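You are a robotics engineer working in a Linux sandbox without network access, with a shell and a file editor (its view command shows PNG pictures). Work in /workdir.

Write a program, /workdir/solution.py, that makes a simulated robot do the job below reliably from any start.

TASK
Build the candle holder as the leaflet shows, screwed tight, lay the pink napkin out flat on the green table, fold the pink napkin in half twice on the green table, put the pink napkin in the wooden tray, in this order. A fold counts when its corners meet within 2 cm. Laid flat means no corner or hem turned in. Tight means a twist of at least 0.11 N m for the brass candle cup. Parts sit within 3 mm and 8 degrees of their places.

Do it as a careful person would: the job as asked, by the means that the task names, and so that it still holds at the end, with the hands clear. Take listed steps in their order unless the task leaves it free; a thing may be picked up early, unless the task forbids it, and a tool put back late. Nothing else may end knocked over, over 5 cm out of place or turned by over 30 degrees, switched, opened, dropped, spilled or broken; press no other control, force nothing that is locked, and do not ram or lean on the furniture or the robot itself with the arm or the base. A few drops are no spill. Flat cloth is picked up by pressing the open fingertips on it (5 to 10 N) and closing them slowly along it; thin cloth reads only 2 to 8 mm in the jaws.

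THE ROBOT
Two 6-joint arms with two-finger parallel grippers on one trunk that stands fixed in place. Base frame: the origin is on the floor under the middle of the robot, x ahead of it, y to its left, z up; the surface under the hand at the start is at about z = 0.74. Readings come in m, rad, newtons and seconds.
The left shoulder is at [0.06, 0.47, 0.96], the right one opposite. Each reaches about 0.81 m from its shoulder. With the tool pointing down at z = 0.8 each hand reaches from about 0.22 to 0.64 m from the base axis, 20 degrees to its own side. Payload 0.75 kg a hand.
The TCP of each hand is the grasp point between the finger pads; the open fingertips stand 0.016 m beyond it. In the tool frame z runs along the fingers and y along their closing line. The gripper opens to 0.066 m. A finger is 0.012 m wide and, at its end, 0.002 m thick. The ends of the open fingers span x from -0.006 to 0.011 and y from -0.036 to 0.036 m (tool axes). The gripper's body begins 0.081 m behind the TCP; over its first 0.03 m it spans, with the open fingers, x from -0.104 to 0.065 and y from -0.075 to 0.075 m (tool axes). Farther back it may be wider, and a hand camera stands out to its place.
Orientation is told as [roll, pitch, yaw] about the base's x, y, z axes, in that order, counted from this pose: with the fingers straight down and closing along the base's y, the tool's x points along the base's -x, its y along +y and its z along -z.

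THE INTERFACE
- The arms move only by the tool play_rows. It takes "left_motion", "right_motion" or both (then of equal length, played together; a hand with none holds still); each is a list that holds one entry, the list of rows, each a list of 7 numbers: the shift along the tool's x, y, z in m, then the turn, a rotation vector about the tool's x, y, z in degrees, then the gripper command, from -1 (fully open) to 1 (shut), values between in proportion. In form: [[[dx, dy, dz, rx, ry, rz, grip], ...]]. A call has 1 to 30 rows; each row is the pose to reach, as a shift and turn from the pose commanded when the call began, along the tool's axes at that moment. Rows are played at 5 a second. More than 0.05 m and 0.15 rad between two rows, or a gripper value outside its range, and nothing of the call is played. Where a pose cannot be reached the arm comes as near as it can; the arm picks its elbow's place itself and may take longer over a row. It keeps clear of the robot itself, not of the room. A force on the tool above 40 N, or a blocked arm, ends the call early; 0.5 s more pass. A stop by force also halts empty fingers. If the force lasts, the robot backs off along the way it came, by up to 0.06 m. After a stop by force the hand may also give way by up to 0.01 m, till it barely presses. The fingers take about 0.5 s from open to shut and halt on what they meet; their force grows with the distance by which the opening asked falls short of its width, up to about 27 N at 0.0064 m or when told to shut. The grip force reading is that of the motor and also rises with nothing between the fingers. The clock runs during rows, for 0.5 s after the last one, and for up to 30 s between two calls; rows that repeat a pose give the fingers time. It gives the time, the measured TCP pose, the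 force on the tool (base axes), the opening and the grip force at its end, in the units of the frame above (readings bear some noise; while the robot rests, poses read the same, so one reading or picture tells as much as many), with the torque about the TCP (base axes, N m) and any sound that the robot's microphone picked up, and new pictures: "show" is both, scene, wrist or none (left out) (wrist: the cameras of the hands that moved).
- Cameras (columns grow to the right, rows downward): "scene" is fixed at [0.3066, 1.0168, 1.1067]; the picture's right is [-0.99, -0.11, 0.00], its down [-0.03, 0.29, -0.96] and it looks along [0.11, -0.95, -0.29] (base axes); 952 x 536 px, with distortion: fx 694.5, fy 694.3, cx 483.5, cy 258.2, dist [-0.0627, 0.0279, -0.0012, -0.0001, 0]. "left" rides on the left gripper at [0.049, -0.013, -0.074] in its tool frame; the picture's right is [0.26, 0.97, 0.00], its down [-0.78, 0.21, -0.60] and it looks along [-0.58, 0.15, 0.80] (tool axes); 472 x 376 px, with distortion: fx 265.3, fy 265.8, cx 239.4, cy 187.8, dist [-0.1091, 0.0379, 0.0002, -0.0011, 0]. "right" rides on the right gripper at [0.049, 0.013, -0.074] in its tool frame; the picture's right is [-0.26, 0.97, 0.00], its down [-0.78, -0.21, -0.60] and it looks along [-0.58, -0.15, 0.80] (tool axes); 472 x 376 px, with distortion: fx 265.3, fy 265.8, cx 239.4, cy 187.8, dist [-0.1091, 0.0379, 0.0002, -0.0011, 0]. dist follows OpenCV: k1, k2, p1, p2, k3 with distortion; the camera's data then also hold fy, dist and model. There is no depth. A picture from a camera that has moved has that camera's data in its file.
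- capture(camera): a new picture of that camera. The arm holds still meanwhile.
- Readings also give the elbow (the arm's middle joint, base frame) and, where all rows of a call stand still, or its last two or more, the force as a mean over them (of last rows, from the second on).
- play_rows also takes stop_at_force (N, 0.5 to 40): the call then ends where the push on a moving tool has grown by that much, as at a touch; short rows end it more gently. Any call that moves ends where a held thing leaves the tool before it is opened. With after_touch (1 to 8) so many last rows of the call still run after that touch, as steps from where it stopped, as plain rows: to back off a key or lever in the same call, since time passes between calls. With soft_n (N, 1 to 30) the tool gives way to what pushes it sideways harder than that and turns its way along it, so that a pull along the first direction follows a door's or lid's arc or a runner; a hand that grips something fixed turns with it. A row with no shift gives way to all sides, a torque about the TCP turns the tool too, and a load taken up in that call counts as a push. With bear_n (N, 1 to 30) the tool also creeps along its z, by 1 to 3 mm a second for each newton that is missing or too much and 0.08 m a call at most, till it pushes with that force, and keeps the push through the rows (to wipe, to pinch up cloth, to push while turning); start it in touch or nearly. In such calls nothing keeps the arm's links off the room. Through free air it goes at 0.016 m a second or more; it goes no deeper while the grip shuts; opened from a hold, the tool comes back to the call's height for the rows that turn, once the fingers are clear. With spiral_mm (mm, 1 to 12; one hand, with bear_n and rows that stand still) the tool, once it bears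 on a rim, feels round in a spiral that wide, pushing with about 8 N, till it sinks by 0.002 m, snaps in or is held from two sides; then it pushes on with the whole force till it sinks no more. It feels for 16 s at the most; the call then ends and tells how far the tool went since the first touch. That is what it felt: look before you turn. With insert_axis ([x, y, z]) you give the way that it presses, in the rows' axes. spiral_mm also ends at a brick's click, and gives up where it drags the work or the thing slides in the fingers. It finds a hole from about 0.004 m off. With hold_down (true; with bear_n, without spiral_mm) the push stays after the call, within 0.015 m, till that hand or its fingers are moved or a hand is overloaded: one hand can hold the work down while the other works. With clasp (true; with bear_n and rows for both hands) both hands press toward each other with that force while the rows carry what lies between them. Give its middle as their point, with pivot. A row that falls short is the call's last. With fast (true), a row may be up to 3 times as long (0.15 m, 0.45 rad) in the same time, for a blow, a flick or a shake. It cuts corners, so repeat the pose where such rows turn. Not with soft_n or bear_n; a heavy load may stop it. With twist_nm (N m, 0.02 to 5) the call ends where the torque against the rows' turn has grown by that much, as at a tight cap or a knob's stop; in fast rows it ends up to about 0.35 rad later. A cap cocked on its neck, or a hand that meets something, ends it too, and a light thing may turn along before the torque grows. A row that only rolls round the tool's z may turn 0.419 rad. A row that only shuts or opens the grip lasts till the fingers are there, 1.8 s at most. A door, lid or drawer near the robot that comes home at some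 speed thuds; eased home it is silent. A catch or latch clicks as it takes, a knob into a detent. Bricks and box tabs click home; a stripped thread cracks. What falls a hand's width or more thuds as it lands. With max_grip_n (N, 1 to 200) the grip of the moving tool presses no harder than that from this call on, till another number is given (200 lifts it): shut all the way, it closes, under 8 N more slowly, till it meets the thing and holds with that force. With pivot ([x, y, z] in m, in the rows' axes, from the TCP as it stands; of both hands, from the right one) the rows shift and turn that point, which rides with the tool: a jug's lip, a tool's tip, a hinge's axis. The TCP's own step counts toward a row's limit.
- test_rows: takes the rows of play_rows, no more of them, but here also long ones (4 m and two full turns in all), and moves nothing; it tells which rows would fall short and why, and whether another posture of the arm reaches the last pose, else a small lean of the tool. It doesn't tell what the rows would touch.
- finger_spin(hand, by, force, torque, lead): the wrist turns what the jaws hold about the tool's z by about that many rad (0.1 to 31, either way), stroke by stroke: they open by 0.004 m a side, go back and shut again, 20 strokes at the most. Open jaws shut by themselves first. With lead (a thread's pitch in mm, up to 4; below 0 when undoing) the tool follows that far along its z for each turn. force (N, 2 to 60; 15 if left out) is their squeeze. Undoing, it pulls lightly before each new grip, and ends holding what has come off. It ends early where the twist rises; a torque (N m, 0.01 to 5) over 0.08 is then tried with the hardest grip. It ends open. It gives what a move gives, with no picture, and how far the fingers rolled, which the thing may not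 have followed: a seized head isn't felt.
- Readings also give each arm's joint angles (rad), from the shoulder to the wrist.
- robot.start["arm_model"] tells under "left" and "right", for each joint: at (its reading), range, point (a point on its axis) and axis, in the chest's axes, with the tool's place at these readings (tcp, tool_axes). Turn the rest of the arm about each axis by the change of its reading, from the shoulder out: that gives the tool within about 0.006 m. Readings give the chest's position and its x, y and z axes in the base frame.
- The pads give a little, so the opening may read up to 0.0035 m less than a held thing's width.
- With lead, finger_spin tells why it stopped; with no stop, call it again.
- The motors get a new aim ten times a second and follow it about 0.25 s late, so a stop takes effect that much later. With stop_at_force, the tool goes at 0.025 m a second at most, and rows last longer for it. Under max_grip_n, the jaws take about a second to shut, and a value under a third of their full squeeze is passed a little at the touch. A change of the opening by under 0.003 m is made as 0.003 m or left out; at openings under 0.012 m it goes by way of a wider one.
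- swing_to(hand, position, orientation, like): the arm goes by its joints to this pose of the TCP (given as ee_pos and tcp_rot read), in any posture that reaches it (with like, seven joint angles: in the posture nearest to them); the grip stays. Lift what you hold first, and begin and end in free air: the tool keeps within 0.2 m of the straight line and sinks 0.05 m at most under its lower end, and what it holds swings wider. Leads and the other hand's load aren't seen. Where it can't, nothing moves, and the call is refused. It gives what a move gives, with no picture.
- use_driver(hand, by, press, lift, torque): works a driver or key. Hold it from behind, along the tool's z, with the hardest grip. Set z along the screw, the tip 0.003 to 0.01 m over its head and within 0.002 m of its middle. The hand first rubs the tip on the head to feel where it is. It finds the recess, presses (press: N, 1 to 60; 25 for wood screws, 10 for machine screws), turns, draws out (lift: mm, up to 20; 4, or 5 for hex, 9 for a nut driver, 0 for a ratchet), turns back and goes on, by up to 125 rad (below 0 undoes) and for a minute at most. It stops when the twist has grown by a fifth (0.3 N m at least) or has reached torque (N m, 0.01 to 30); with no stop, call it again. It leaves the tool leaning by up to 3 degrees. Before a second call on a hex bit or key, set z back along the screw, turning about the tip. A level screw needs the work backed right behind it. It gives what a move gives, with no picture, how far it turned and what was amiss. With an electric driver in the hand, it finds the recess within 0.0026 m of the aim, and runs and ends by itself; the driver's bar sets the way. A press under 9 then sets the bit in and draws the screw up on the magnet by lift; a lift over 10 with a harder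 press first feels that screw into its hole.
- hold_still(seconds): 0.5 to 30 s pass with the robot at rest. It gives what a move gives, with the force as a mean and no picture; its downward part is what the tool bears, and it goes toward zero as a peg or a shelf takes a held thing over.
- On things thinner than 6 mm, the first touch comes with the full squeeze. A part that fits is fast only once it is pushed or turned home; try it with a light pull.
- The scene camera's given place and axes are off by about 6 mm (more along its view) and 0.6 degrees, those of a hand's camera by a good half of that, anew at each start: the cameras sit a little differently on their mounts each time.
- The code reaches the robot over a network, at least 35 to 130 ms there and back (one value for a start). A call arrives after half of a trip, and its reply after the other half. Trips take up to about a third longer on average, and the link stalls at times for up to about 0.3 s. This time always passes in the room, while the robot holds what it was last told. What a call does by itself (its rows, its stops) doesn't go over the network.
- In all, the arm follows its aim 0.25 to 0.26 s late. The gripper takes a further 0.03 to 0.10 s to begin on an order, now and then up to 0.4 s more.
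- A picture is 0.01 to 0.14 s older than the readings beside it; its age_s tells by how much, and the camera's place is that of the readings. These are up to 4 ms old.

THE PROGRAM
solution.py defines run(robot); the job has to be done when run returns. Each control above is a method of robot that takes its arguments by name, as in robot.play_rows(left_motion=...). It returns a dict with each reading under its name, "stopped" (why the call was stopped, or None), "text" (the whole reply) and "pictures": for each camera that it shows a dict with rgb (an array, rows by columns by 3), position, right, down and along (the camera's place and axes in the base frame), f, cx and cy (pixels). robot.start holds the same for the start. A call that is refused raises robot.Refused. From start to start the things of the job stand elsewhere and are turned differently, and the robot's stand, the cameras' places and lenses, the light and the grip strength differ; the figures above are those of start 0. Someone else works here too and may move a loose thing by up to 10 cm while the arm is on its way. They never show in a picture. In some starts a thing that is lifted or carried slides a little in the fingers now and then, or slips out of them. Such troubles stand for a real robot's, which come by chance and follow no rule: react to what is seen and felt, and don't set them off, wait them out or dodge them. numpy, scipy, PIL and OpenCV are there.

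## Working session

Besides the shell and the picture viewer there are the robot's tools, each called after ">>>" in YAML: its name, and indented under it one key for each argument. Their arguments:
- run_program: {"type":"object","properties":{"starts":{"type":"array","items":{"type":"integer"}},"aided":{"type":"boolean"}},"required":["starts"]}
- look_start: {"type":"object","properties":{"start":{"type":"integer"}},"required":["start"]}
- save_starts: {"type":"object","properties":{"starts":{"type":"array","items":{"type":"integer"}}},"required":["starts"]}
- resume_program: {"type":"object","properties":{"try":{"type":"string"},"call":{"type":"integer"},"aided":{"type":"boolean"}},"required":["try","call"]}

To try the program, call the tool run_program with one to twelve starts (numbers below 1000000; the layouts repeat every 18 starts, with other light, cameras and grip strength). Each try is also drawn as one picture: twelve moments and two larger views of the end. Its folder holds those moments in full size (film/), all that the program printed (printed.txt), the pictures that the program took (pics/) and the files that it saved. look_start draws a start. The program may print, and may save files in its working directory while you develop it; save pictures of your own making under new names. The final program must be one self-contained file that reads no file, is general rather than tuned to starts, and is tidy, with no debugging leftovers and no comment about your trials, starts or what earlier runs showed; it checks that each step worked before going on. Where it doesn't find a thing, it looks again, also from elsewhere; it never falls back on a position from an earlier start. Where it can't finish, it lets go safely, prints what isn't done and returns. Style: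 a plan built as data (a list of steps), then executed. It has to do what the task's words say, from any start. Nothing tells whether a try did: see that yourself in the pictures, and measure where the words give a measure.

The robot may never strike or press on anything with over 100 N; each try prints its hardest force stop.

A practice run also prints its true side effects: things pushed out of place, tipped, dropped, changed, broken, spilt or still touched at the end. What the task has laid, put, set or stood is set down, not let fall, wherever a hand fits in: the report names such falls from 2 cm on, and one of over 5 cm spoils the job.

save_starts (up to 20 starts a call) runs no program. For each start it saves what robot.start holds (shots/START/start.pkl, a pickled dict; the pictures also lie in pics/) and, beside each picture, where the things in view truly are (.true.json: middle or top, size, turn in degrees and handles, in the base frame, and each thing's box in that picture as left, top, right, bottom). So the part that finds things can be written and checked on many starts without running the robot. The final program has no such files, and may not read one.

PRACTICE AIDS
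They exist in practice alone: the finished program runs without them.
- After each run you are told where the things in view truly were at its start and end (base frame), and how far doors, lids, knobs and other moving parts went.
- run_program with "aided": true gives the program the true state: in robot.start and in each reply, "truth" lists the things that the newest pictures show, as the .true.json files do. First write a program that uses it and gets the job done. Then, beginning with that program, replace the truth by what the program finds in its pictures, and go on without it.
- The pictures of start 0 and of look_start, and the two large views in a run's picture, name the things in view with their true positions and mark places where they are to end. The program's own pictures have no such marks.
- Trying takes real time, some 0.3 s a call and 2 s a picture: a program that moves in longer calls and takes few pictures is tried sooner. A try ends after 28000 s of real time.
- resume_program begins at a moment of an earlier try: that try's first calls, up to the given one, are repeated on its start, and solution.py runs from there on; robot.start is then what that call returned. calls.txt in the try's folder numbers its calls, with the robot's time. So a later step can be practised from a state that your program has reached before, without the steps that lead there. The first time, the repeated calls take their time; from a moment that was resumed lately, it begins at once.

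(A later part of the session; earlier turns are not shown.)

```bash
cd /workdir; cat src/20_robot.py src/60_napkin_seeing.py src/80_plan.py
```

```text
# --------------------------------------------------------------------------------------------
# Arms and cameras
# --------------------------------------------------------------------------------------------

class Arm:
    """One arm: its kinematics, the errors of its readings, and its last state."""

    JOINTS = [0, 1, 3, 4, 5, 6]
    UPPER_ARM = 0.306
    FOREARM = 0.3
    HAND = 0.2          # from the wrist to the TCP
    REACH = 0.588       # from the shoulder to the wrist, a little short of a stretched elbow
    SAG = np.array([0, 0.04, 0.023, 0.035, 0.05, 0])                    # rad a joint gives per metre of the hand's lever
    GIVE = np.array([0.007, 0.0038, 0.0029, 0.012, 0.012, 0])           # rad a joint gives per N m
    STICK = np.array([0.0042, 0.0098, 0.0078, 0.001, 0.001, 0.003])     # rad a joint trails its command, for friction

    def __init__(self, name, start):
        model = start["arm_model"][name]
        self.name = name
        self.side = 1 if name == "left" else -1
        self.base = np.array(start["chest position"])
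        self.axes = np.array([unit(model["axis"][j]) for j in self.JOINTS])
        self.points = np.array(model["point"])[self.JOINTS]
        self.zero = np.array(model["at"])[self.JOINTS]
        self.limits = np.array(model["range"])[self.JOINTS]
        self.tcp = np.array(model["tcp"])
        left, _, right = np.linalg.svd(np.array(model["tool_axes"]).T)
        self.tool = left @ right
        self.shoulder = self.base + self.points[1]
        self.offsets = np.zeros(6)      # true joint angles less their readings
        self.shift = np.zeros(3)        # what the whole arm stands off its told place
        self.mount = np.zeros(6)        # the camera's shift on its mount and its turn about the fingertips
        self.table = np.zeros(3)        # the table's colour in the camera
        self.lead = np.zeros(6)         # how far each joint's command is ahead of it
        self.load = np.zeros(6)         # and how much farther, to press the tool down
        self.aim = np.zeros(6)          # the joint angles that the last row was meant to reach
        self.read(start)
        self.grip = grip_for(self.width)
        self.resync()

    def chain(self, q):
        """Joint axes, points on them, and the tool's position and orientation at these angles."""
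        rot, pos, axes, points = np.eye(3), self.base, [], []
        for axis, point, angle in zip(self.axes, self.points, q - self.zero):
            axes.append(rot @ axis)
            points.append(rot @ point + pos)
            rot = rot @ turn(axis * angle)
            pos = points[-1] - rot @ point
        return np.array(axes), np.array(points), rot @ self.tcp + pos, rot @ self.tool

    def solve(self, pos, rot, q):
        """Joint angles near q that put the tool at this pose, or as near to it as they get."""
        for _ in range(40):
            axes, points, now_pos, now_rot = self.chain(q)
            miss = np.r_[pos - now_pos, turn_of(rot @ now_rot.T)]
            if np.abs(miss).max() < 2e-6:
                break
            jacobian = np.c_[np.cross(axes, now_pos - points), axes].T
            step = np.linalg.solve(jacobian.T @ jacobian + 1e-5 * np.eye(6), jacobian.T @ miss)
            q = q + step * min(1.0, 0.3 / max(np.abs(step).max(), 1e-9))
            q[2] = max(q[2], self.limits[2, 0] + 0.1)
        return q

    def read(self, reply):
        roll, pitch, yaw = reply[self.name + "_tcp_rot"]
        rot = turn([0, 0, yaw]) @ turn([0, pitch, 0]) @ turn([roll, 0, 0]) @ DOWN
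        self.reading = (np.array(reply[self.name + "_ee_pos"]), rot)
        self.q = self.solve(*self.reading, np.array(reply[self.name + "_joint angles"])[self.JOINTS])
        self.width = reply[self.name + "_width"]
        self.force = np.array(reply.get(self.name + "_mean force", reply[self.name + "_force"]))
        self.torque = np.array(reply[self.name + "_torque"])

    def sag(self, q):
        axes, points, tcp, tool = self.chain(q)
        return self.SAG * np.cross(axes, tcp - 0.09 * tool[:, 2] - points)[:, 2]

    def resync(self):
        """Reckon the commanded orientation, along whose axes rows are told, from the reading."""
        self.commanded = self.chain(self.q + self.sag(self.q))[3]

    @property
    def pose(self):
        """Where the tool truly is."""
        pos, rot = self.chain(self.q + self.offsets)[2:]
        return pos + self.shift, rot

    @property
    def pos(self):
        return self.pose[0]

    @property
    def rot(self):
        return self.pose[1]

    @property
    def tip(self):
        pos, rot = self.pose
        return pos + TIP * rot[:, 2]

    def forearm(self, wrist):
        """The elbow's axis and the forearm's direction, with the wrist at this place or these places."""
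        line = wrist - self.shoulder - self.shift
        far = np.linalg.norm(line, axis=-1, keepdims=True)
        hinge = unit(np.cross(UP, line))
        bend = np.arccos(np.clip((self.FOREARM ** 2 + far ** 2 - self.UPPER_ARM ** 2) / (2 * self.FOREARM * far), -1, 1))
        return hinge, (np.cos(bend) * line + np.sin(bend) * np.cross(hinge, line)) / far

    def wrist(self, pos, rot):
        """The wrist's place, the forearm's roll and the wrist's pitch and roll, for a pose or for poses."""
        closing, pointing = rot[..., 1], rot[..., 2]
        place = pos - self.HAND * pointing
        hinge, forearm = self.forearm(place)
        axis = np.cross(forearm, pointing)
        angles = [np.arctan2(dot(np.cross(hinge, axis), forearm), dot(hinge, axis)),
                  np.arctan2(np.linalg.norm(axis, axis=-1), dot(forearm, pointing)),
                  np.arctan2(dot(np.cross(axis, closing), pointing), dot(axis, closing))]
        return np.concatenate([place, np.stack(angles, -1)], -1)

    def pose_of(self, wrist):
        """The pose that belongs to a wrist's place and angles."""
        hinge, forearm = self.forearm(wrist[:3])
        axis = turn(forearm * wrist[3]) @ hinge
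        pointing = turn(axis * wrist[4]) @ forearm
        closing = turn(pointing * wrist[5]) @ axis
        return wrist[:3] + self.HAND * pointing, np.stack([np.cross(closing, pointing), closing, pointing], 1)

    def glide(self, a, b, share):
        """The pose a share of the way from a to b, with the wrist on a straight line and its joints turning evenly."""
        return self.pose_of((1 - share) * self.wrist(*a) + share * self.wrist(*b))

    def reaches(self, pos, rot):
        """Whether a pose is in reach and clear of the stand, with the wrist neither straight nor near a stop."""
        wrist = self.wrist(pos, rot)
        far = np.linalg.norm(wrist[..., :3] - self.shoulder - self.shift, axis=-1)
        clear = ((pos[..., 0] > 0.225) | (pos[..., 2] > 0.9)) & (hand_box((pos, rot)).gap(STAND) > 0)
        return (clear & (far > 0.22) & (far < self.REACH) & (np.abs(wrist[..., 3]) < 1.45)
                & (wrist[..., 4] > 0.3) & (wrist[..., 4] < 2.0) & (np.abs(wrist[..., 5]) < 2.9))

    def follows(self, *path):
        """Whether every pose along these straight legs is in reach, with no wrist roll past its stop."""
        poses = [between(a, b, share) for a, b in zip(path, path[1:]) for share in np.linspace(0, 1, 7)]
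        return (all(self.reaches(*pose) for pose in poses)
                and np.abs(np.diff([self.wrist(*pose)[5] for pose in poses])).max() < 2)

    def bearing(self, xy):
        return heading(np.asarray(xy)[:2] - self.shoulder[:2])

    def leaning(self, tip, yaw, most=0.8):
        """The most upright pose that puts the fingertips at tip with this yaw, or None."""
        for lean in np.arange(0, most + 0.001, 0.025):
            rot = attitude(yaw, lean)
            if self.reaches(tip - TIP * rot[:, 2], rot):
                return tip - TIP * rot[:, 2], rot
        return None

    def reaching(self, tip, rot, most=1.25):
        """The pose with the fingertips at tip that is tilted least from rot, outward, to be in reach; or None."""
        hinge = np.r_[-across(toward(self.bearing(tip))), 0]
        for tilt in np.arange(0, most + 0.001, 0.025):
            tilted = turn(hinge * tilt) @ rot
            if self.reaches(tip - TIP * tilted[:, 2], tilted):
                return tip - TIP * tilted[:, 2], tilted
        return None

    def rows(self, poses, grips, presses):
        """The rows that lead through these true poses with these downward forces.

        Each joint is led by what its friction holds back and by what it gives under the force. Rows count
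        from the last command, which the readings give away only while the tool presses on nothing.
        """
        q, lead, rows = self.aim if self.load.any() else self.q, self.lead, []
        start = self.chain(q + self.sag(q) + lead + self.load)[2:]
        turned_at = q + self.load
        for pose, grip, press in zip(poses, grips, presses):
            q = self.solve(pose[0] - self.shift, pose[1], q + self.offsets) - self.offsets
            axes, points, tcp, tool = self.chain(q)
            self.load = -press * self.GIVE * np.cross(axes, tcp + TIP * tool[:, 2] - points)[:, 2]
            moves = np.abs(q + self.load - turned_at) > 0.0012
            lead = np.where(moves, self.STICK * np.sign(q + self.load - turned_at), lead)
            turned_at = np.where(moves, q + self.load, turned_at)
            pos, rot = self.chain(q + self.sag(q) + lead + self.load)[2:]
            shift = self.commanded.T @ (pos - start[0])
            swing = self.commanded.T @ turn_of(rot @ start[1].T)
            rows.append([*shift, *np.degrees(swing), grip])
        self.aim, self.lead = q, lead
        return rows


def halved(rows):
    """The arms' rows, with one more put in wherever a step would be too long."""
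    table = np.array(list(rows.values()))
    steps = np.diff(table[..., :6], axis=1, prepend=0)
    long = ((np.linalg.norm(steps[..., :3], axis=2) > 0.049) | (np.linalg.norm(steps[..., 3:], axis=2) > 8.4)).any(0)
    middles = table - np.pad(steps, ((0, 0), (0, 0), (0, 1))) / 2
    return dict(zip(rows, np.insert(table, np.flatnonzero(long), middles[:, long], axis=1)))


def grip_for(width):
    """The gripper command for this gap."""
    return float(np.clip(1 - 2 * width / OPENING, -1, 1))


class View:
    """A picture with its camera. The place of a hand's camera follows that arm's calibration."""

    def __init__(self, picture, arm=None):
        self.rgb = np.ascontiguousarray(picture["rgb"])
        self.size = np.array(self.rgb.shape[1::-1])
        self.matrix = np.array([[picture["f"], 0, picture["cx"]],
                                [0, picture.get("fy", picture["f"]), picture["cy"]], [0, 0, 1.0]])
        self.dist = np.array(picture.get("dist", np.zeros(5)), float)
        left, _, right = np.linalg.svd(np.stack([picture[k] for k in ("right", "down", "along")], 1))
        self.told = (np.array(picture["position"], float), left @ right)
        self.arm = arm
        if arm:
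            self.joints = arm.chain(arm.q)
            self.width = arm.width
        self.place()

    def free(self):
        """The pixels that the fingers leave free."""
        return ~finger_mask(self, 4)

    def tint(self):
        """The log colours, less those of the table."""
        return log_colour(self.rgb) - self.arm.table

    def placed(self, offsets, mount):
        """The camera's pose, given these errors of the joints and of its mount."""
        axes, points, tcp, tool = self.joints
        tip, twist = tcp + TIP * tool[:, 2], turn(tool @ mount[3:])
        pos, rot = tip + twist @ (self.told[0] - tip) + tool @ mount[:3], twist @ self.told[1]
        for j in range(5, -1, -1):
            swing = turn(axes[j] * offsets[j])
            pos, rot = points[j] + swing @ (pos - points[j]), swing @ rot
        return pos + self.arm.shift, rot

    def place(self):
        arm = self.arm
        self.pos, self.rot = self.placed(arm.offsets, arm.mount) if arm else self.told

    def project(self, points):
        """Pixels of base-frame points; far outside the picture for what the camera cannot see."""
        local = (np.asarray(points, float) - self.pos) @ self.rot
        flat = local[..., :2] / np.maximum(local[..., 2:], 1e-6)
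        x, y = flat[..., 0], flat[..., 1]
        r2 = np.minimum(x * x + y * y, 4.0)
        k1, k2, p1, p2, k3 = self.dist
        gain = 1 + r2 * (k1 + r2 * (k2 + r2 * k3))
        u = x * gain + 2 * p1 * x * y + p2 * (r2 + 2 * x * x)
        v = y * gain + p1 * (r2 + 2 * y * y) + 2 * p2 * x * y
        pixels = np.stack([u, v], -1) * np.diag(self.matrix)[:2] + self.matrix[:2, 2]
        return np.where(r2[..., None] < 4.0, pixels, -1e4)

    def local_rays(self, pixels):
        pixels = np.asarray(pixels, float)
        flat = cv2.undistortPoints(pixels.reshape(-1, 1, 2), self.matrix, self.dist)[:, 0]
        rays = np.c_[flat, np.ones(len(flat))]
        return (rays / np.linalg.norm(rays, axis=1, keepdims=True)).reshape(*pixels.shape[:-1], 3)

    def rays(self, pixels):
        return self.local_rays(pixels) @ self.rot.T

    def ground(self, pixels, height=0.0):
        """Where the rays of these pixels meet the level at this height over the table."""
        rays = self.rays(pixels)
        return self.pos + rays * ((TABLE_Z + height - self.pos[2]) / np.minimum(rays[..., 2:], -1e-3))

    def sample(self, image, points):
        """Values of an image of this view at the pixels of a 2-D array of points."""
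        pixels = self.project(points).astype(np.float32)
        return cv2.remap(image, pixels[..., 0], pixels[..., 1], cv2.INTER_LINEAR)


class Body:
    """The robot's two arms, moved in true base-frame poses."""

    def __init__(self, robot):
        self.robot = robot
        self.left, self.right = self.arms = [Arm(name, robot.start) for name in ("left", "right")]
        self.reply = robot.start

    def take(self, reply):
        self.reply = reply
        for arm in self.arms:
            arm.read(reply)
        return reply

    def view(self, arm=None):
        """A new picture from an arm's camera, or from the scene camera."""
        name = arm.name if arm else "scene"
        return View(self.robot.capture(camera=name)["pictures"][name], arm)

    def play(self, rows, **options):
        """Play rows, given for each arm; tells why the call was stopped, or None."""
        motions = {arm.name + "_motion": [np.array(own, float).tolist()] for arm, own in rows.items()}
        stopped = self.take(self.robot.play_rows(**motions, **options))["stopped"]
        for arm, own in rows.items():
            swing = np.radians(own[-1][3:6])
            arm.grip = own[-1][6]
            arm.commanded = arm.commanded @ turn(swing)
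            if stopped:
                arm.lead, arm.load = np.zeros(6), np.zeros(6)
                if norm(swing) > 0.02:
                    arm.resync()
        return stopped

    def follow(self, poses, grip=None, press=0.0, **options):
        """Move arms together through their poses, one a row. Grip and press are numbers, or lists by row."""
        total = len(next(iter(poses.values())))
        size = math.ceil(total / math.ceil(total / 24))
        for first in range(0, total, size):
            part = slice(first, first + size)
            rows = {arm: arm.rows(own[part], np.resize(arm.grip if grip is None else grip, total)[part],
                                  np.resize(press, total)[part]) for arm, own in poses.items()}
            stopped = self.play(halved(rows), **options)
            if stopped:
                return stopped
            for arm in poses:
                if not arm.load.any():
                    arm.lead = np.clip(arm.aim + arm.lead - arm.q, -arm.STICK, arm.STICK)
        return None

    def move(self, paths, speed=0.2, rest=0, **options):
        """Move arms together along straight legs through their lists of poses, equal in number."""
        poses = {arm: [] for arm in paths}
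        last = {arm: arm.pose for arm in paths}
        for leg in zip(*paths.values()):
            goal = dict(zip(paths, leg))
            count = max(max(norm(goal[arm][0] - last[arm][0]) * 5 / speed,
                            norm(turn_of(goal[arm][1] @ last[arm][1].T)) / 0.11) for arm in paths)
            count = max(1, math.ceil(count))
            for arm in paths:
                poses[arm] += [between(last[arm], goal[arm], (k + 1) / count) for k in range(count)]
            last = goal
        return self.follow({arm: own + own[-1:] * rest for arm, own in poses.items()}, **options)

    def travel(self, goals, speed=0.25, **options):
        """Move arms through free air to their poses, however far their wrists have to turn."""
        starts = {arm: arm.pose for arm in goals}
        shares = np.linspace(0, 1, 9)
        paths = {arm: [arm.glide(starts[arm], goals[arm], share) for share in shares] for arm in goals}
        step = max(max(norm(b[0] - a[0]) * 5 / speed, norm(turn_of(b[1] @ a[1].T)) / 0.135)
                   for path in paths.values() for a, b in zip(path, path[1:]))
        count = max(1, math.ceil(8 * step))
        return self.follow({arm: [arm.glide(starts[arm], goals[arm], (k + 1) / count) for k in range(count)]
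                            for arm in goals}, **options)

    def go(self, arm, *path, **options):
        return self.move({arm: path}, **options)

    def still(self, arms, grips, **options):
        """Rows that only work the fingers."""
        return self.play({arm: [[0, 0, 0, 0, 0, 0, grip] for grip in grips] for arm in arms}, **options)

    def roll(self, arm, angle, step=0.4, grip=None, **options):
        """Turn only the last joint, by this much a row."""
        count = math.ceil(abs(angle) / step)
        arm.aim = arm.aim - np.r_[np.zeros(5), angle]
        grip = arm.grip if grip is None else grip
        return self.play({arm: [[0, 0, 0, 0, 0, math.degrees(angle) * (k + 1) / count, grip] for k in range(count)]}, **options)

    def settle(self, goals, within=0.001, tries=4):
        """Bring arms to their poses against the friction of their joints."""
        for _ in range(tries):
            off = {arm: [pose] for arm, pose in goals.items()
                   if norm(pose[0] - arm.pos) > within or norm(turn_of(pose[1] @ arm.rot.T)) > 12 * within}
            if not off:
                return True
            self.move(off, speed=0.1)
        return False


# --------------------------------------------------------------------------------------------
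# Seeing the napkin
# --------------------------------------------------------------------------------------------

SIDE = 0.32             # of the napkin
CHECK = 0.04            # the spacing of its white lines


class Corner:
    """A corner of the napkin's outline, with the directions of its two sides: the second lies left of the first."""

    def __init__(self, xy, first, second, index):
        self.xy, self.first, self.second, self.index = xy, first, second, index
        self.score = 0.0


class Napkin:
    """The napkin as it lies, from views of the hands' cameras."""

    def __init__(self, views, centre, half=0.3):
        self.map = top = Map(views, centre, half)
        pink = grown(grown(top.anywhere(is_pink), -2), 9)
        mask = grown(grown(pink & top.anywhere(is_cloth), 3), -3) & ~top.anywhere(is_table)
        mask = grown(grown(mask, -2), 2)
        if mask.sum() < 3000:
            raise Again("the napkin is not in view")
        self.rim = top.outline(mask)
        self.mask = np.zeros(mask.shape, np.uint8)
        cv2.fillPoly(self.mask, [np.round((self.rim - top.origin)[:, ::-1] / top.step).astype(np.int32)], 1)
        self.area = self.mask.sum() * top.step ** 2
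        self.centre = top.xy[self.mask > 0].mean(0)
        self.whole = top.read(grown(top.known, -3), self.rim).mean() > 0.99
        self.corners = self.find_corners()
        self.quad = self.find_quad()
        self.middle, self.angle, self.sizes = fit_rectangle(self.rim)

    def bend(self, steps):
        """How far the rim turns to the left at each of its places, over this many steps to either side."""
        ahead, behind = np.roll(self.rim, -steps, 0) - self.rim, self.rim - np.roll(self.rim, steps, 0)
        return wrap(np.arctan2(ahead[:, 1], ahead[:, 0]) - np.arctan2(behind[:, 1], behind[:, 0]))

    def find_quad(self):
        """The four places on the rim that span most: near left, near right, far right and far left."""
        quad = self.rim[(self.rim @ [[-1, -1, 1, 1], [1, -1, -1, 1]]).argmax(0)]
        for k in list(range(4)) * 3:
            quad[k] = self.rim[(self.rim @ across(quad[k - 1] - quad[k - 3])).argmax()]
        return np.roll(quad, -int((quad @ [-1, 1]).argmax()), 0)

    def hems(self, way):
        """Pairs of steps along the rim that may be the ends of a hem facing this way, the likeliest first."""
        count = len(self.rim)
        worth = 0.5 * np.clip(self.bend(28), 0, 1.5)
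        for corner in self.corners:
            worth[corner.index] += 0.1 + corner.score
        ends = np.union1d(np.arange(0, count, 14), [corner.index for corner in self.corners]).astype(int)
        first, last = (grid.ravel() for grid in np.meshgrid(ends, ends))
        length, chord = (last - first) % count * self.map.step, self.rim[last] - self.rim[first]
        facing = unit(chord) @ across(way)
        score = worth[first] + worth[last] + 2 * facing - 0.5 * ((length - 0.3) / 0.07) ** 2
        order = np.argsort(-score)
        order = order[((length > 0.18) & (length < 0.42) & (facing > 0.3))[order]]
        return list(zip(first[order], first[order] + (last - first)[order] % count))

    def spot(self, step):
        """A place just inside the rim at this step along it, and the rim's direction there."""
        before, here, after = self.rim[(step + np.array([-18, 0, 18])) % len(self.rim)]
        return here + 0.01 * across(unit(after - before)), unit(after - before)

    @property
    def sides(self):
        return np.linalg.norm(self.quad - np.roll(self.quad, 1, 0), axis=1)

    @property
    def diagonals(self):
        return np.linalg.norm(self.quad[:2] - self.quad[2:], axis=1)

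    def is_flat(self):
        """A corner or hem that is turned in would shorten a side or a diagonal."""
        return self.area > 0.95 * SIDE ** 2 and self.sides.min() > SIDE - 0.024 and self.diagonals.min() > 1.414 * SIDE - 0.02

    def is_folded(self, *sizes):
        """Whether it fills a rectangle of these sizes, with no layer standing out by as much as 2 cm."""
        spare = np.sort(self.sizes) - sorted(sizes)
        return np.abs(spare).max() < 0.02 and self.area > 0.86 * self.sizes.prod()

    def find_corners(self):
        """The sharp turns of the outline, scored by how much they look like a true corner lying flat."""
        rim, bend, corners = self.rim, self.bend(18), []
        peak = bend >= np.max([np.roll(bend, k) for k in range(-12, 13)], 0)
        for index in np.flatnonzero(peak & (bend > 0.7)):
            lines = []
            for way in (1, -1):
                points = rim[(index + way * np.arange(5, 34)) % len(rim)]
                direction = np.linalg.svd(points - points.mean(0), full_matrices=False)[2][0]
                lines.append((points.mean(0), direction * np.sign(direction @ (points[-1] - points[0]))))
            (a, first), (b, second) = lines
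            xy = rim[index]
            if across(first) @ second > 0.6:
                xy = a + first * np.linalg.solve(np.c_[first, -second], b - a)[0]
            corner = Corner(xy if norm(xy - rim[index]) < 0.01 else rim[index], first, second, index)
            corner.score = self.likeness(corner) * math.exp(-(first @ second / 0.4) ** 2)
            corners.append(corner)
        return sorted(corners, key=lambda corner: -corner.score)

    def likeness(self, corner):
        """How well the white lines near a corner run along both of its sides, as they do at a hem."""
        steps = np.arange(0.002, 0.056, 0.002)
        u, v = np.meshgrid(steps, steps, indexing="ij")
        places = corner.xy + u[..., None] * corner.first + v[..., None] * corner.second
        best = 0.0
        for tint, seen in zip(self.map.tints, self.map.seen):
            if self.map.read(seen, places).mean() < 0.97:
                continue
            white = -np.clip(self.map.read(tint[..., 0], places), 0.15, 0.55)
            lines = [np.exp(-(((steps - shift + CHECK / 2) % CHECK - CHECK / 2) / 0.0035) ** 2)
                     for shift in np.arange(-0.002, 0.008, 0.002)]
            for a in lines:
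                for b in lines:
                    best = max(best, np.corrcoef(np.maximum.outer(a, b).ravel(), white.ravel())[0, 1])
        return best
# --------------------------------------------------------------------------------------------
# The plan
# --------------------------------------------------------------------------------------------

@dataclasses.dataclass(eq=False)
class Step:
    """One step of the job. Its action checks its own result and raises if that is amiss."""

    name: str
    action: object
    recover: object         # what is done before another try
    undone: str = None      # the step to go back to when the work so far no longer holds
    tries: int = 8


def make_plan(builder, folder):
    build, relook, flat = builder.recover, folder.look, "lay the napkin out flat"
    return [Step("pull the napkin off the parts", folder.uncover, relook),
            Step("set the foot where there is room", builder.set_foot, build),
            Step("find the stud", builder.look_at_holder, build),
            Step("put the leaf collar on the stud", functools.partial(builder.thread, COLLAR), build),
            Step("put the berry ring on the stud", functools.partial(builder.thread, RING), build),
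            Step("put the drip dish on the stud", functools.partial(builder.thread, DISH), build),
            Step("screw the candle cup tight", builder.screw_cup, build),
            Step("move the holder out of the way", builder.clear_holder, build),
            Step("stand the candle in its cup", builder.stand_candle, build),
            Step("find room for the napkin", folder.choose_site, relook),
            Step(flat, folder.lay_flat, None),
            Step("fold the napkin in half", folder.fold_once, relook, flat),
            Step("fold the napkin in half again", folder.fold_again, relook, flat),
            Step("find the tray", folder.find_tray, None),
            Step("put the napkin in the tray", folder.put_in_tray, relook, flat)]


def execute(plan):
    """Do the steps in their order, trying again after a mishap. Returns the steps that are not done."""
    names, mishaps, index, mend = [step.name for step in plan], dict.fromkeys(plan, 0), 0, None
    while index < len(plan):
        step = plan[index]
        say("W STEP", step.name)
        try:
            if mend:
                mend()
            step.action()
            index, mend = index + 1, None
        except Failed as trouble:
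            say("W AGAIN", trouble)
            print(f"{step.name}: {trouble}")
            mishaps[step] += 1
            if not isinstance(trouble, Again) or mishaps[step] == step.tries:
                break
            if isinstance(trouble, Undone):
                index, mend = names.index(step.undone), None
            else:
                mend = step.recover
    return names[index:]
```

```bash
cd /workdir; cat dev/devtools.py dev/z0.py dev/z1.py dev/g14.py dev/fake.py dev/mk.sh dev/w.sh
```

```text
# ---- development only ----
import pickle, time, os, sys
np.set_printoptions(precision=4, suppress=True, linewidth=170)
_LOG=open('dev.txt','w') if os.path.exists('.link') else sys.stdout
def say(*a):
    print(*a,file=_LOG,flush=True)
class Recorder:
    def __init__(s,robot):
        s._r=robot; s.start=robot.start; s.Refused=robot.Refused; s.n=0; s.truth={}; s._t(robot.start)
        s.f=open('log.pkl','wb'); pickle.dump(('start',{},robot.start),s.f); s.t0=time.time(); s.time=robot.start.get('t',0)
    def _t(s,r):
        for t in r.get('truth') or []:
            if 'centre' in t: s.truth[t['name']]=t
    def __getattr__(s,name):
        def call(**kw):
            r=getattr(s._r,name)(**kw); s.n+=1; s._t(r); s.time=r.get('t',s.time)
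            r2=dict(r)
            if r.get('pictures'):
                r2['pictures']={c:{**p,'rgb':cv2.imencode('.png',p['rgb'])[1]} for c,p in r['pictures'].items()}
            pickle.dump((name,kw,r2),s.f); s.f.flush()
            if name!='capture':
                hs=[h for h in('left','right') if h+'_motion' in kw or kw.get('hand')==h]
                say(f"  [{s.n}] t={s.time:.1f} rt={time.time()-s.t0:.0f} {name}",{k:v for k,v in kw.items() if 'motion' not in k} or '',*[f"{h[0]}:{len(kw.get(h+'_motion',[[]])[0])} {r[h+'_ee_pos']} F{r[h+'_force']} Tz{r[h+'_torque'][2]} w{r[h+'_width']}" for h in hs if h+'_ee_pos' in r],(r.get('stopped') or '')[:150],*[l for l in r['text'].split('\n') if ':' not in l[:32] and not l.startswith(('stopped','left joints','right joints'))],*[l for l in r['text'].split('\n') if l.startswith('sound')])
            else: say(f"  [{s.n}] capture {kw['camera']}")
            return r
        return call
def read_log(path):
    out=[]
    with open(path+'/log.pkl','rb') as f:
        while True:
            try: x=pickle.load(f)
            except Exception: break
            if isinstance(x,list): return x
            for p in (x[2].get('pictures') or {}).values():
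                if p['rgb'].ndim<3: p['rgb']=cv2.imdecode(p['rgb'],1)
            out.append(x)
    return out
class Replay:
    def __init__(s,start): s.start=start
def logged_views(path):
    L=read_log(path); body=Body(Replay(L[0][2])); V=[]
    for n,(name,kw,r) in enumerate(L):
        if 'left_ee_pos' in r: body.take(r)
        for c,p in (r.get('pictures') or {}).items():
            v=View(p,{'left':body.left,'right':body.right}.get(c)); v.n=n; v.cam=c; v.raw=p; v.truth={t['name']:t for t in r.get('truth') or [] if 'centre' in t}; V.append(v)
    return L,body,V
def dev_key(robot):
    return os.path.basename(os.getcwd()).split('_start')[1].split('_')[0]
def dev_cal(robot, body):
    """calibrate, or load the calibration when resumed"""
    f=f'/workdir/dev/cal/{dev_key(robot)}.pkl'
    if robot.start['t']>0.5 or (os.path.exists(f) and globals().get('SKIP_CAL')):
        for a,c in zip(body.arms,pickle.load(open(f,'rb'))): a.offsets,a.mount,a.shift,a.table=c
        return
    views,spots,share,unsure=calibrate(body); say('cal',len(spots),share,np.degrees(unsure))
    for a in body.arms: say(np.degrees(a.offsets),a.mount)
    pickle.dump([(a.offsets,a.mount,a.shift,a.table) for a in body.arms],open(f,'wb'))
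def load_cal(body,key,V=()):
    for a,c in zip(body.arms,pickle.load(open(f'/workdir/dev/cal/{key}.pkl','rb'))): a.offsets,a.mount,a.shift,a.table=c
    for v in V: v.place()
def map_image(top):
    t=top.tint; g=t[...,2]-(t[...,0]+t[...,1])/3
    im=np.clip(np.exp(np.dstack([g+t[...,1]-0.1,g,g+t[...,0]-0.1]))*150,0,255).astype(np.uint8)*top.known[...,None].astype(np.uint8)
    return np.ascontiguousarray(im[::-1,::-1])
def map_px(top,xy):
    p=(np.asarray(xy)[...,:2]-top.origin)/top.step; n=len(top.xy)
    return np.round(np.stack([n-1-p[...,1],n-1-p[...,0]],-1)).astype(np.int32)
def draw_napkin(nap,truth=None,marks=()):
    top=nap.map; im=map_image(top); P=lambda xy:tuple(int(x) for x in map_px(top,xy))
    cv2.polylines(im,[map_px(top,nap.rim)],True,(255,120,0),1)
    for c in nap.corners:
        for d in (c.first,c.second): cv2.line(im,P(c.xy),P(c.xy+0.02*d),(0,0,0),1)
        cv2.putText(im,f'{c.score:.2f}',P(c.xy-0.02*unit(c.first+c.second)+[0,0.012]),0,0.4,(0,0,160),1)
    if truth:
        for k,c in enumerate(truth['own_corners']): cv2.circle(im,P(c),2,(0,255,255),-1); cv2.putText(im,str(k),P(c),0,0.4,(0,255,255),1)
    for m in marks: cv2.circle(im,P(m),3,(0,200,0),-1)
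    return im
TRUE_NAMES={'birch foot':'birch foot','leaf collar':'teal leaf collar','berry ring':'red berry ring','drip dish':'brass drip dish','candle cup':'brass candle cup','candle':'short red candle'}
def true_of(body,part):
    t=body.robot.truth.get(TRUE_NAMES[part.name])
    return np.array(t['centre'])-[0,0,TABLE_Z+part.height/2] if t else np.zeros(3)
def dev_survey(run):
    """views and spots of an earlier try's look round"""
    L,b,V=logged_views('/workdir/runs/'+run); load_cal(b,run.split('start')[1],V)
    vs=[v for v in V if v.arm and 0<v.n<28]
    return vs,adjust(vs,find_tracks(vs),b.arms)[0]
def dev_steps(b,steps):
    try:
        for f in steps:
            for k in range(6):
                try:
                    if k: b.recover()
                    f(); break
                except Again as e: say('W AGAIN',e)
            else: raise Failed('tries')
    except Failed as e: say('W FAILED',e); print('failed',e)
def dev_corners(body):
    if not body.robot.truth: return ''
    body.view(); return [[round(x*1000) for x in (c[0],c[1],c[2]-TABLE_Z)] for c in body.robot.truth['pink napkin']['own_corners']]
def dev_look(f):
    n=f.napkin; r=f.body.robot; t=r.truth.get('pink napkin')
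    cv2.imwrite(f'nap{r.n:03d}.png',draw_napkin(n,t,n.quad))
    say('LOOK',r.n,'rt',round(time.time()-r.t0),'area',round(n.area/SIDE**2,3),(n.sides*1000).round(),(n.diagonals*1000).round(),(n.sizes*1000).round(),n.whole,*([t['lies_open'],t['top_z'],[[round(x*1000) for x in (c[0],c[1],c[2]-TABLE_Z)] for c in t['own_corners']]] if t else []))
    if time.time()-r.t0>r.__dict__.get('limit',1e9): raise Late()
def dev_variant(body): return VARIANTS.get(int(dev_key(body.robot)),0)
VARIANTS={}
def dev_save(robot,room,b,f):
    d=dict(places={p.name:v for p,v in room.places.items()},built=[p.name for p in room.built],leaflet=room.leaflet and (room.leaflet.middle,room.leaflet.axes,room.leaflet.half),tray=room.tray,edge=room.edge,space=room.space,level=b.level,site=f.site,hem=f.hem,centre=f.napkin.centre)
    pickle.dump(d,open(f'state{robot.n:03d}.pkl','wb'))
def dev_restore(body,path):
    d=pickle.load(open('/workdir/runs/'+path,'rb')); P={p.name:p for p in PARTS}
    room=Room.__new__(Room); room.places={P[n]:v for n,v in d['places'].items()}; room.built=[P[n] for n in d['built']]; room.leaflet=d['leaflet'] and Box(*d['leaflet'])
    room.tray,room.edge,room.space=d['tray'],d['edge'],d['space']; room.map=Map.__new__(Map); room.map.step=0.004; room.map.xy=np.array([-0.1,-0.55])+0.004*np.stack(np.mgrid[:300,:300],-1)
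    b=Builder(body,room); b.level=d['level']; f=Folder.__new__(Folder); f.body,f.room,f.site,f.hem=body,room,d['site'],d['hem']; f.napkin=Napkin.__new__(Napkin); f.napkin.centre=d['centre']
    return room,b,f
def dev_execute(robot,room,b,f,plan,limit=1e9):
    def wrap_(step,act=None):
        act=step.action
        def go():
            dev_save(robot,room,b,f); act()
        step.action=go
    for s in plan: wrap_(s)
    robot.limit=limit
    try: left=execute(plan)
    except Late: left=['late']
    say('W LEFT',left); print('left:',left[:1],'rt',round(time.time()-robot.t0))
class Late(Exception): pass
def run(robot):
    robot=Recorder(robot); body=Body(robot); dev_cal(robot,body)
    views,spots=dev_survey(os.environ['RUN']); room=Room(views,spots); f=Folder(body,room,views); b=Builder(body,room)
    say('W napkin',f.napkin.centre,f.napkin.area/SIDE**2,room.tray)
    body.move({arm:[park_pose(arm)] for arm in body.arms})
    f.uncover(); room.built=list(PARTS); room.places={p:np.array([0.4,room.tray[0][1]+0.72]) for p in PARTS}
    f.choose_site(); f.look(); p=f.plan_sweep(NEAR); say('W',bool(p)); f.sweep(p); f.look()
    def shape(c,a,hx,hy):
        n=Napkin.__new__(Napkin); n.quad=c+np.array([(-1,1),(-1,-1),(1,-1),(1,1)])*(hx,hy)@turn(UP*a)[:2,:2].T; n.area=4*hx*hy; n.middle,n.angle,n.sizes=fit_rectangle(n.quad); n.centre=c
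        n.rim=np.concatenate([np.linspace(p,q,int(norm(p-q)*1000),endpoint=False) for p,q in zip(n.quad,np.roll(n.quad,-1,0))]); n.corners=[]; n.map=Map.__new__(Map); n.map.step=0.001
        f.napkin=n; return n
    shape(*f.site,0.15,0.155); f.sweep(f.plan_sweep(FAR)); f.look(); shape(*f.site,0.15,0.155); f.square_up(); f.look(); shape(*f.site,0.16,0.16)
    look=f.look; pf=f.plan_fold; S=[]
    def plan_fold(start,span,sites,slack):
        s=next(sites); S.append(s); return pf(start,span,itertools.chain([s],sites),slack)
    f.plan_fold=plan_fold; f.look=lambda:(look(),shape(*S[-1],0.08,0.16))[1]; f.fold_once()
    f.look=lambda:(look(),shape(*S[-1],0.08,0.08))[1]; f.fold_again(); f.find_tray()
    try: f.put_in_tray()
    except Again as e: say('W',e)
    import resource; say('W mem',resource.getrusage(0).ru_maxrss/1000)
VARIANTS={0:0,2:1,3:2,4:3,6:4,8:5,10:0,11:2,12:1,13:4,15:3,17:5}
def run(robot):
    robot=Recorder(robot); body=Body(robot)
    views,spots,share,unsure=calibrate(body)
    if os.path.exists('.link'): pickle.dump([(a.offsets,a.mount,a.shift,a.table) for a in body.arms],open(f'/workdir/dev/cal/{dev_key(robot)}.pkl','wb'))
    room=Room(views,spots); b=Builder(body,room); f=Folder(body,room,views); del views
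    plan=make_plan(b,f)
    if dev_key(robot)=='11' or os.environ.get('CLOTH'): plan=plan[:1]+plan[9:]
    dev_execute(robot,room,b,f,plan,4800)
    body.travel({arm: park_pose(arm) for arm in body.arms})
src=open('/workdir/dev/g12.py').read(); exec(src[:src.index('for k in map(int')])
def why(f,st):
    arms=list(st[0]); boxes=[TABLE]+[Box(box.middle, box.axes, box.half + 0.008) for box in f.room.boxes()]
    for flips in itertools.product((1,-1),repeat=len(arms)):
        picks=[cheapest_apart([s[a].choices(a,fl,boxes) for a,fl in zip(arms,flips)]) for s in st]
        print('   ',flips,[[round(float(a.wrist(*p)[5]),1) for a,p in zip(arms,k[1])] if k else None for k in picks])
for run in ['006_start%d'%k for k in (1,2,4,6,8,12)]+['036_start%d'%k for k in (0,3,10,16,17)]+['032_start11']:
    k=int(run.split('start')[1]); L,b,V=logged_views('runs/'+run); load_cal(b,k,V)
    vs=[v for v in V if v.arm and 0<v.n<28]; T={}
    for v in V[::-1]: T.update(v.truth)
    f=fake(k); f.choose_site(); f.napkin=Napkin(vs,T['pink napkin']['centre'][:2],0.2)
    calls=[]; plan=f.plan; f.plan=lambda st:(calls.append(st),plan(st))[1]
    p=f.plan_sweep(NEAR); print(run,bool(p),len(calls),[[round(math.acos(-q[1][2,2]),1) for q in own.values()] for own in p] if p else '')
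    if len(calls)>2: why(f,calls[0]); why(f,calls[1])
"""Dry run: python3 fake.py RUN  -> runs solution.py's run() on a kinematic robot over a flat picture of that run's table."""
import sys, os, shutil
run=sys.argv[1]; key=run.split('_start')[1]
d=f'/workdir/v/fake_start{key}'; shutil.rmtree(d,ignore_errors=True); os.makedirs(d); os.chdir(d)
if os.environ.get('QUIET'): open('.link','w')
exec(open('/workdir/solution.py').read().replace("def run(robot)","def run_(robot)"))
Lg,B0,V0=logged_views('/workdir/runs/'+run); load_cal(B0,key,V0)
wv=[v for v in V0 if v.arm]
sel=[v for v in wv if str(v.n) in sys.argv[2].split(',')] if len(sys.argv)>2 else wv[-2:]
TOP=Map(sel,(0.45,0.1),0.55); TINT=np.where(TOP.known[...,None],TOP.tint,0).astype(np.float32)
class Fake:
    class Refused(Exception): pass
    def __init__(s):
        s.start=Lg[0][2]; s.b=Body(Replay(s.start)); load_cal(s.b,key); s.r=dict(s.start); s.t=0
        s.cmd={a:a.chain(a.q+a.sag(a.q))[2:] for a in s.b.arms}; s.v0={a:[v for v in wv if v.cam==a.name][0] for a in s.b.arms}
        s.truth=sel[-1].truth; s.slack={a:np.zeros(6) for a in s.b.arms}; s.qc={a:a.q+a.sag(a.q) for a in s.b.arms}
    def put(s,a,pos,rot,grip):
        qc=a.solve(pos,rot,s.qc[a]); p,r=a.chain(qc)[2:]
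        if norm(p-pos)>0.003: print('!!! short',a.name,pos,norm(p-pos))
        if (qc<a.limits[:,0]).any() or (qc>a.limits[:,1]).any(): print('!!! limit',a.name,qc)
        if pos[2]<0.9 and (pos[0]<0.215 or hand_box((pos+UP*0.012,rot)).gap(STAND)<-0.02): print('!!! stand',a.name,pos)
        s.slack[a]=np.clip(s.slack[a]+qc-s.qc[a],-1.2*a.STICK,1.2*a.STICK); s.qc[a]=qc
        q=qc-a.sag(qc)-s.slack[a]; p,r=a.chain(q)[2:]
        low=a.chain(q+a.offsets); low=(low[2]+TIP*low[3][:,2])[2]-TABLE_Z
        if low<0: q=a.solve(p-UP*low,r,q); p,r=a.chain(q)[2:]
        m=r@DOWN.T; j=np.array(s.r[a.name+'_joint angles'],float); j[a.JOINTS]=q
        s.r.update({a.name+'_ee_pos':list(p.round(4)),a.name+'_tcp_rot':[math.atan2(m[2,1],m[2,2]),-math.asin(m[2,0]),math.atan2(m[1,0],m[0,0])],a.name+'_joint angles':list(j),a.name+'_width':round(max((1-grip)/2*OPENING,0.002),4)})
        a.read(s.r)
    def reply(s,**kw):
        return {**s.r,'t':s.t,'stopped':None,'text':'','pictures':{},'truth':list(s.truth.values()),**kw}
    def play_rows(s,**kw):
        M={a:np.array(kw[a.name+'_motion'][0]) for a in s.b.arms if a.name+'_motion' in kw}; n=len(next(iter(M.values())))
        assert 1<=n<=30 and all(len(m)==n for m in M.values())
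        for a,m in M.items():
            dd=np.diff(np.r_[np.zeros((1,7)),m],axis=0)
            if np.linalg.norm(dd[:,:3],axis=1).max()>0.05 or (np.linalg.norm(np.radians(dd[:,3:6]),axis=1).max()>0.15 and np.abs(m[:,:5]).max()>0): print('!!! REFUSED',np.linalg.norm(dd[:,:3],axis=1).max(),np.linalg.norm(np.radians(dd[:,3:6]),axis=1).max())
        c0=dict(s.cmd); worst=9
        for k in range(n):
            for a,m in M.items():
                s.cmd[a]=(c0[a][0]+c0[a][1]@m[k,:3],c0[a][1]@turn(np.radians(m[k,3:6]))); s.put(a,*s.cmd[a],m[k,6])
            worst=min(worst,hand_box(s.b.left.pose).gap(hand_box(s.b.right.pose)))
        if worst<0.005: print('!!! hands gap',worst)
        if 'bear_n' in kw:
            for a,m in M.items():
                s.cmd[a]=(s.cmd[a][0]-UP*min(0.08,a.tip[2]-TABLE_Z+0.008),s.cmd[a][1]); s.put(a,*s.cmd[a],m[-1,6])
        s.t+=0.5+0.2*n
        return s.reply()
    def hold_still(s,seconds): s.t+=seconds; return s.reply()
    def capture(s,camera):
        p=dict([v for v in V0 if v.cam==camera][0].raw)
        if camera!='scene':
            a=s.b.left if camera=='left' else s.b.right; v=s.v0[a]; tcp,tool=v.joints[2:]; pos,rot=a.chain(a.q)[2:]; T=rot@tool.T
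            p['position']=pos+T@(v.told[0]-tcp); p['right'],p['down'],p['along']=(T@v.told[1]).T
            w=View(p,a); g=w.ground(np.stack(np.meshgrid(np.arange(w.size[0]),np.arange(w.size[1])),-1).astype(float))
            px=((g[...,:2]-TOP.origin)/TOP.step).astype(np.float32); t=cv2.remap(TINT,px[...,1],px[...,0],cv2.INTER_LINEAR)+a.table
            gg=t[...,2]-(t[...,0]+t[...,1])/3; im=np.clip(np.exp(np.dstack([gg+t[...,0],gg,gg+t[...,1]]))-4,0,255).astype(np.uint8); im[finger_mask(w,0)]=30; p['rgb']=im
        return s.reply(pictures={camera:p})
run_(Fake())
#!/bin/bash
cd /workdir; cat src/*.py dev/devtools.py $(for f in "$@"; do echo dev/$f; done) > solution.py; python3 -m py_compile solution.py && date
#!/bin/bash
# usage: w.sh RUN_startS [pattern] [exclude]
grep -hE "${2:-^W |spiral|finger_spin|stopped|sound}" /workdir/runs/$1/dev.txt | grep -vE "${3:-zzzz}" | sed 's/np.float64//g; s/  */ /g; s/\b0\.0/.0/g; s/the commanded pose is now the measured one//; s/the left tool went since the first touch/went/' | cut -c1-${W:-230}
```

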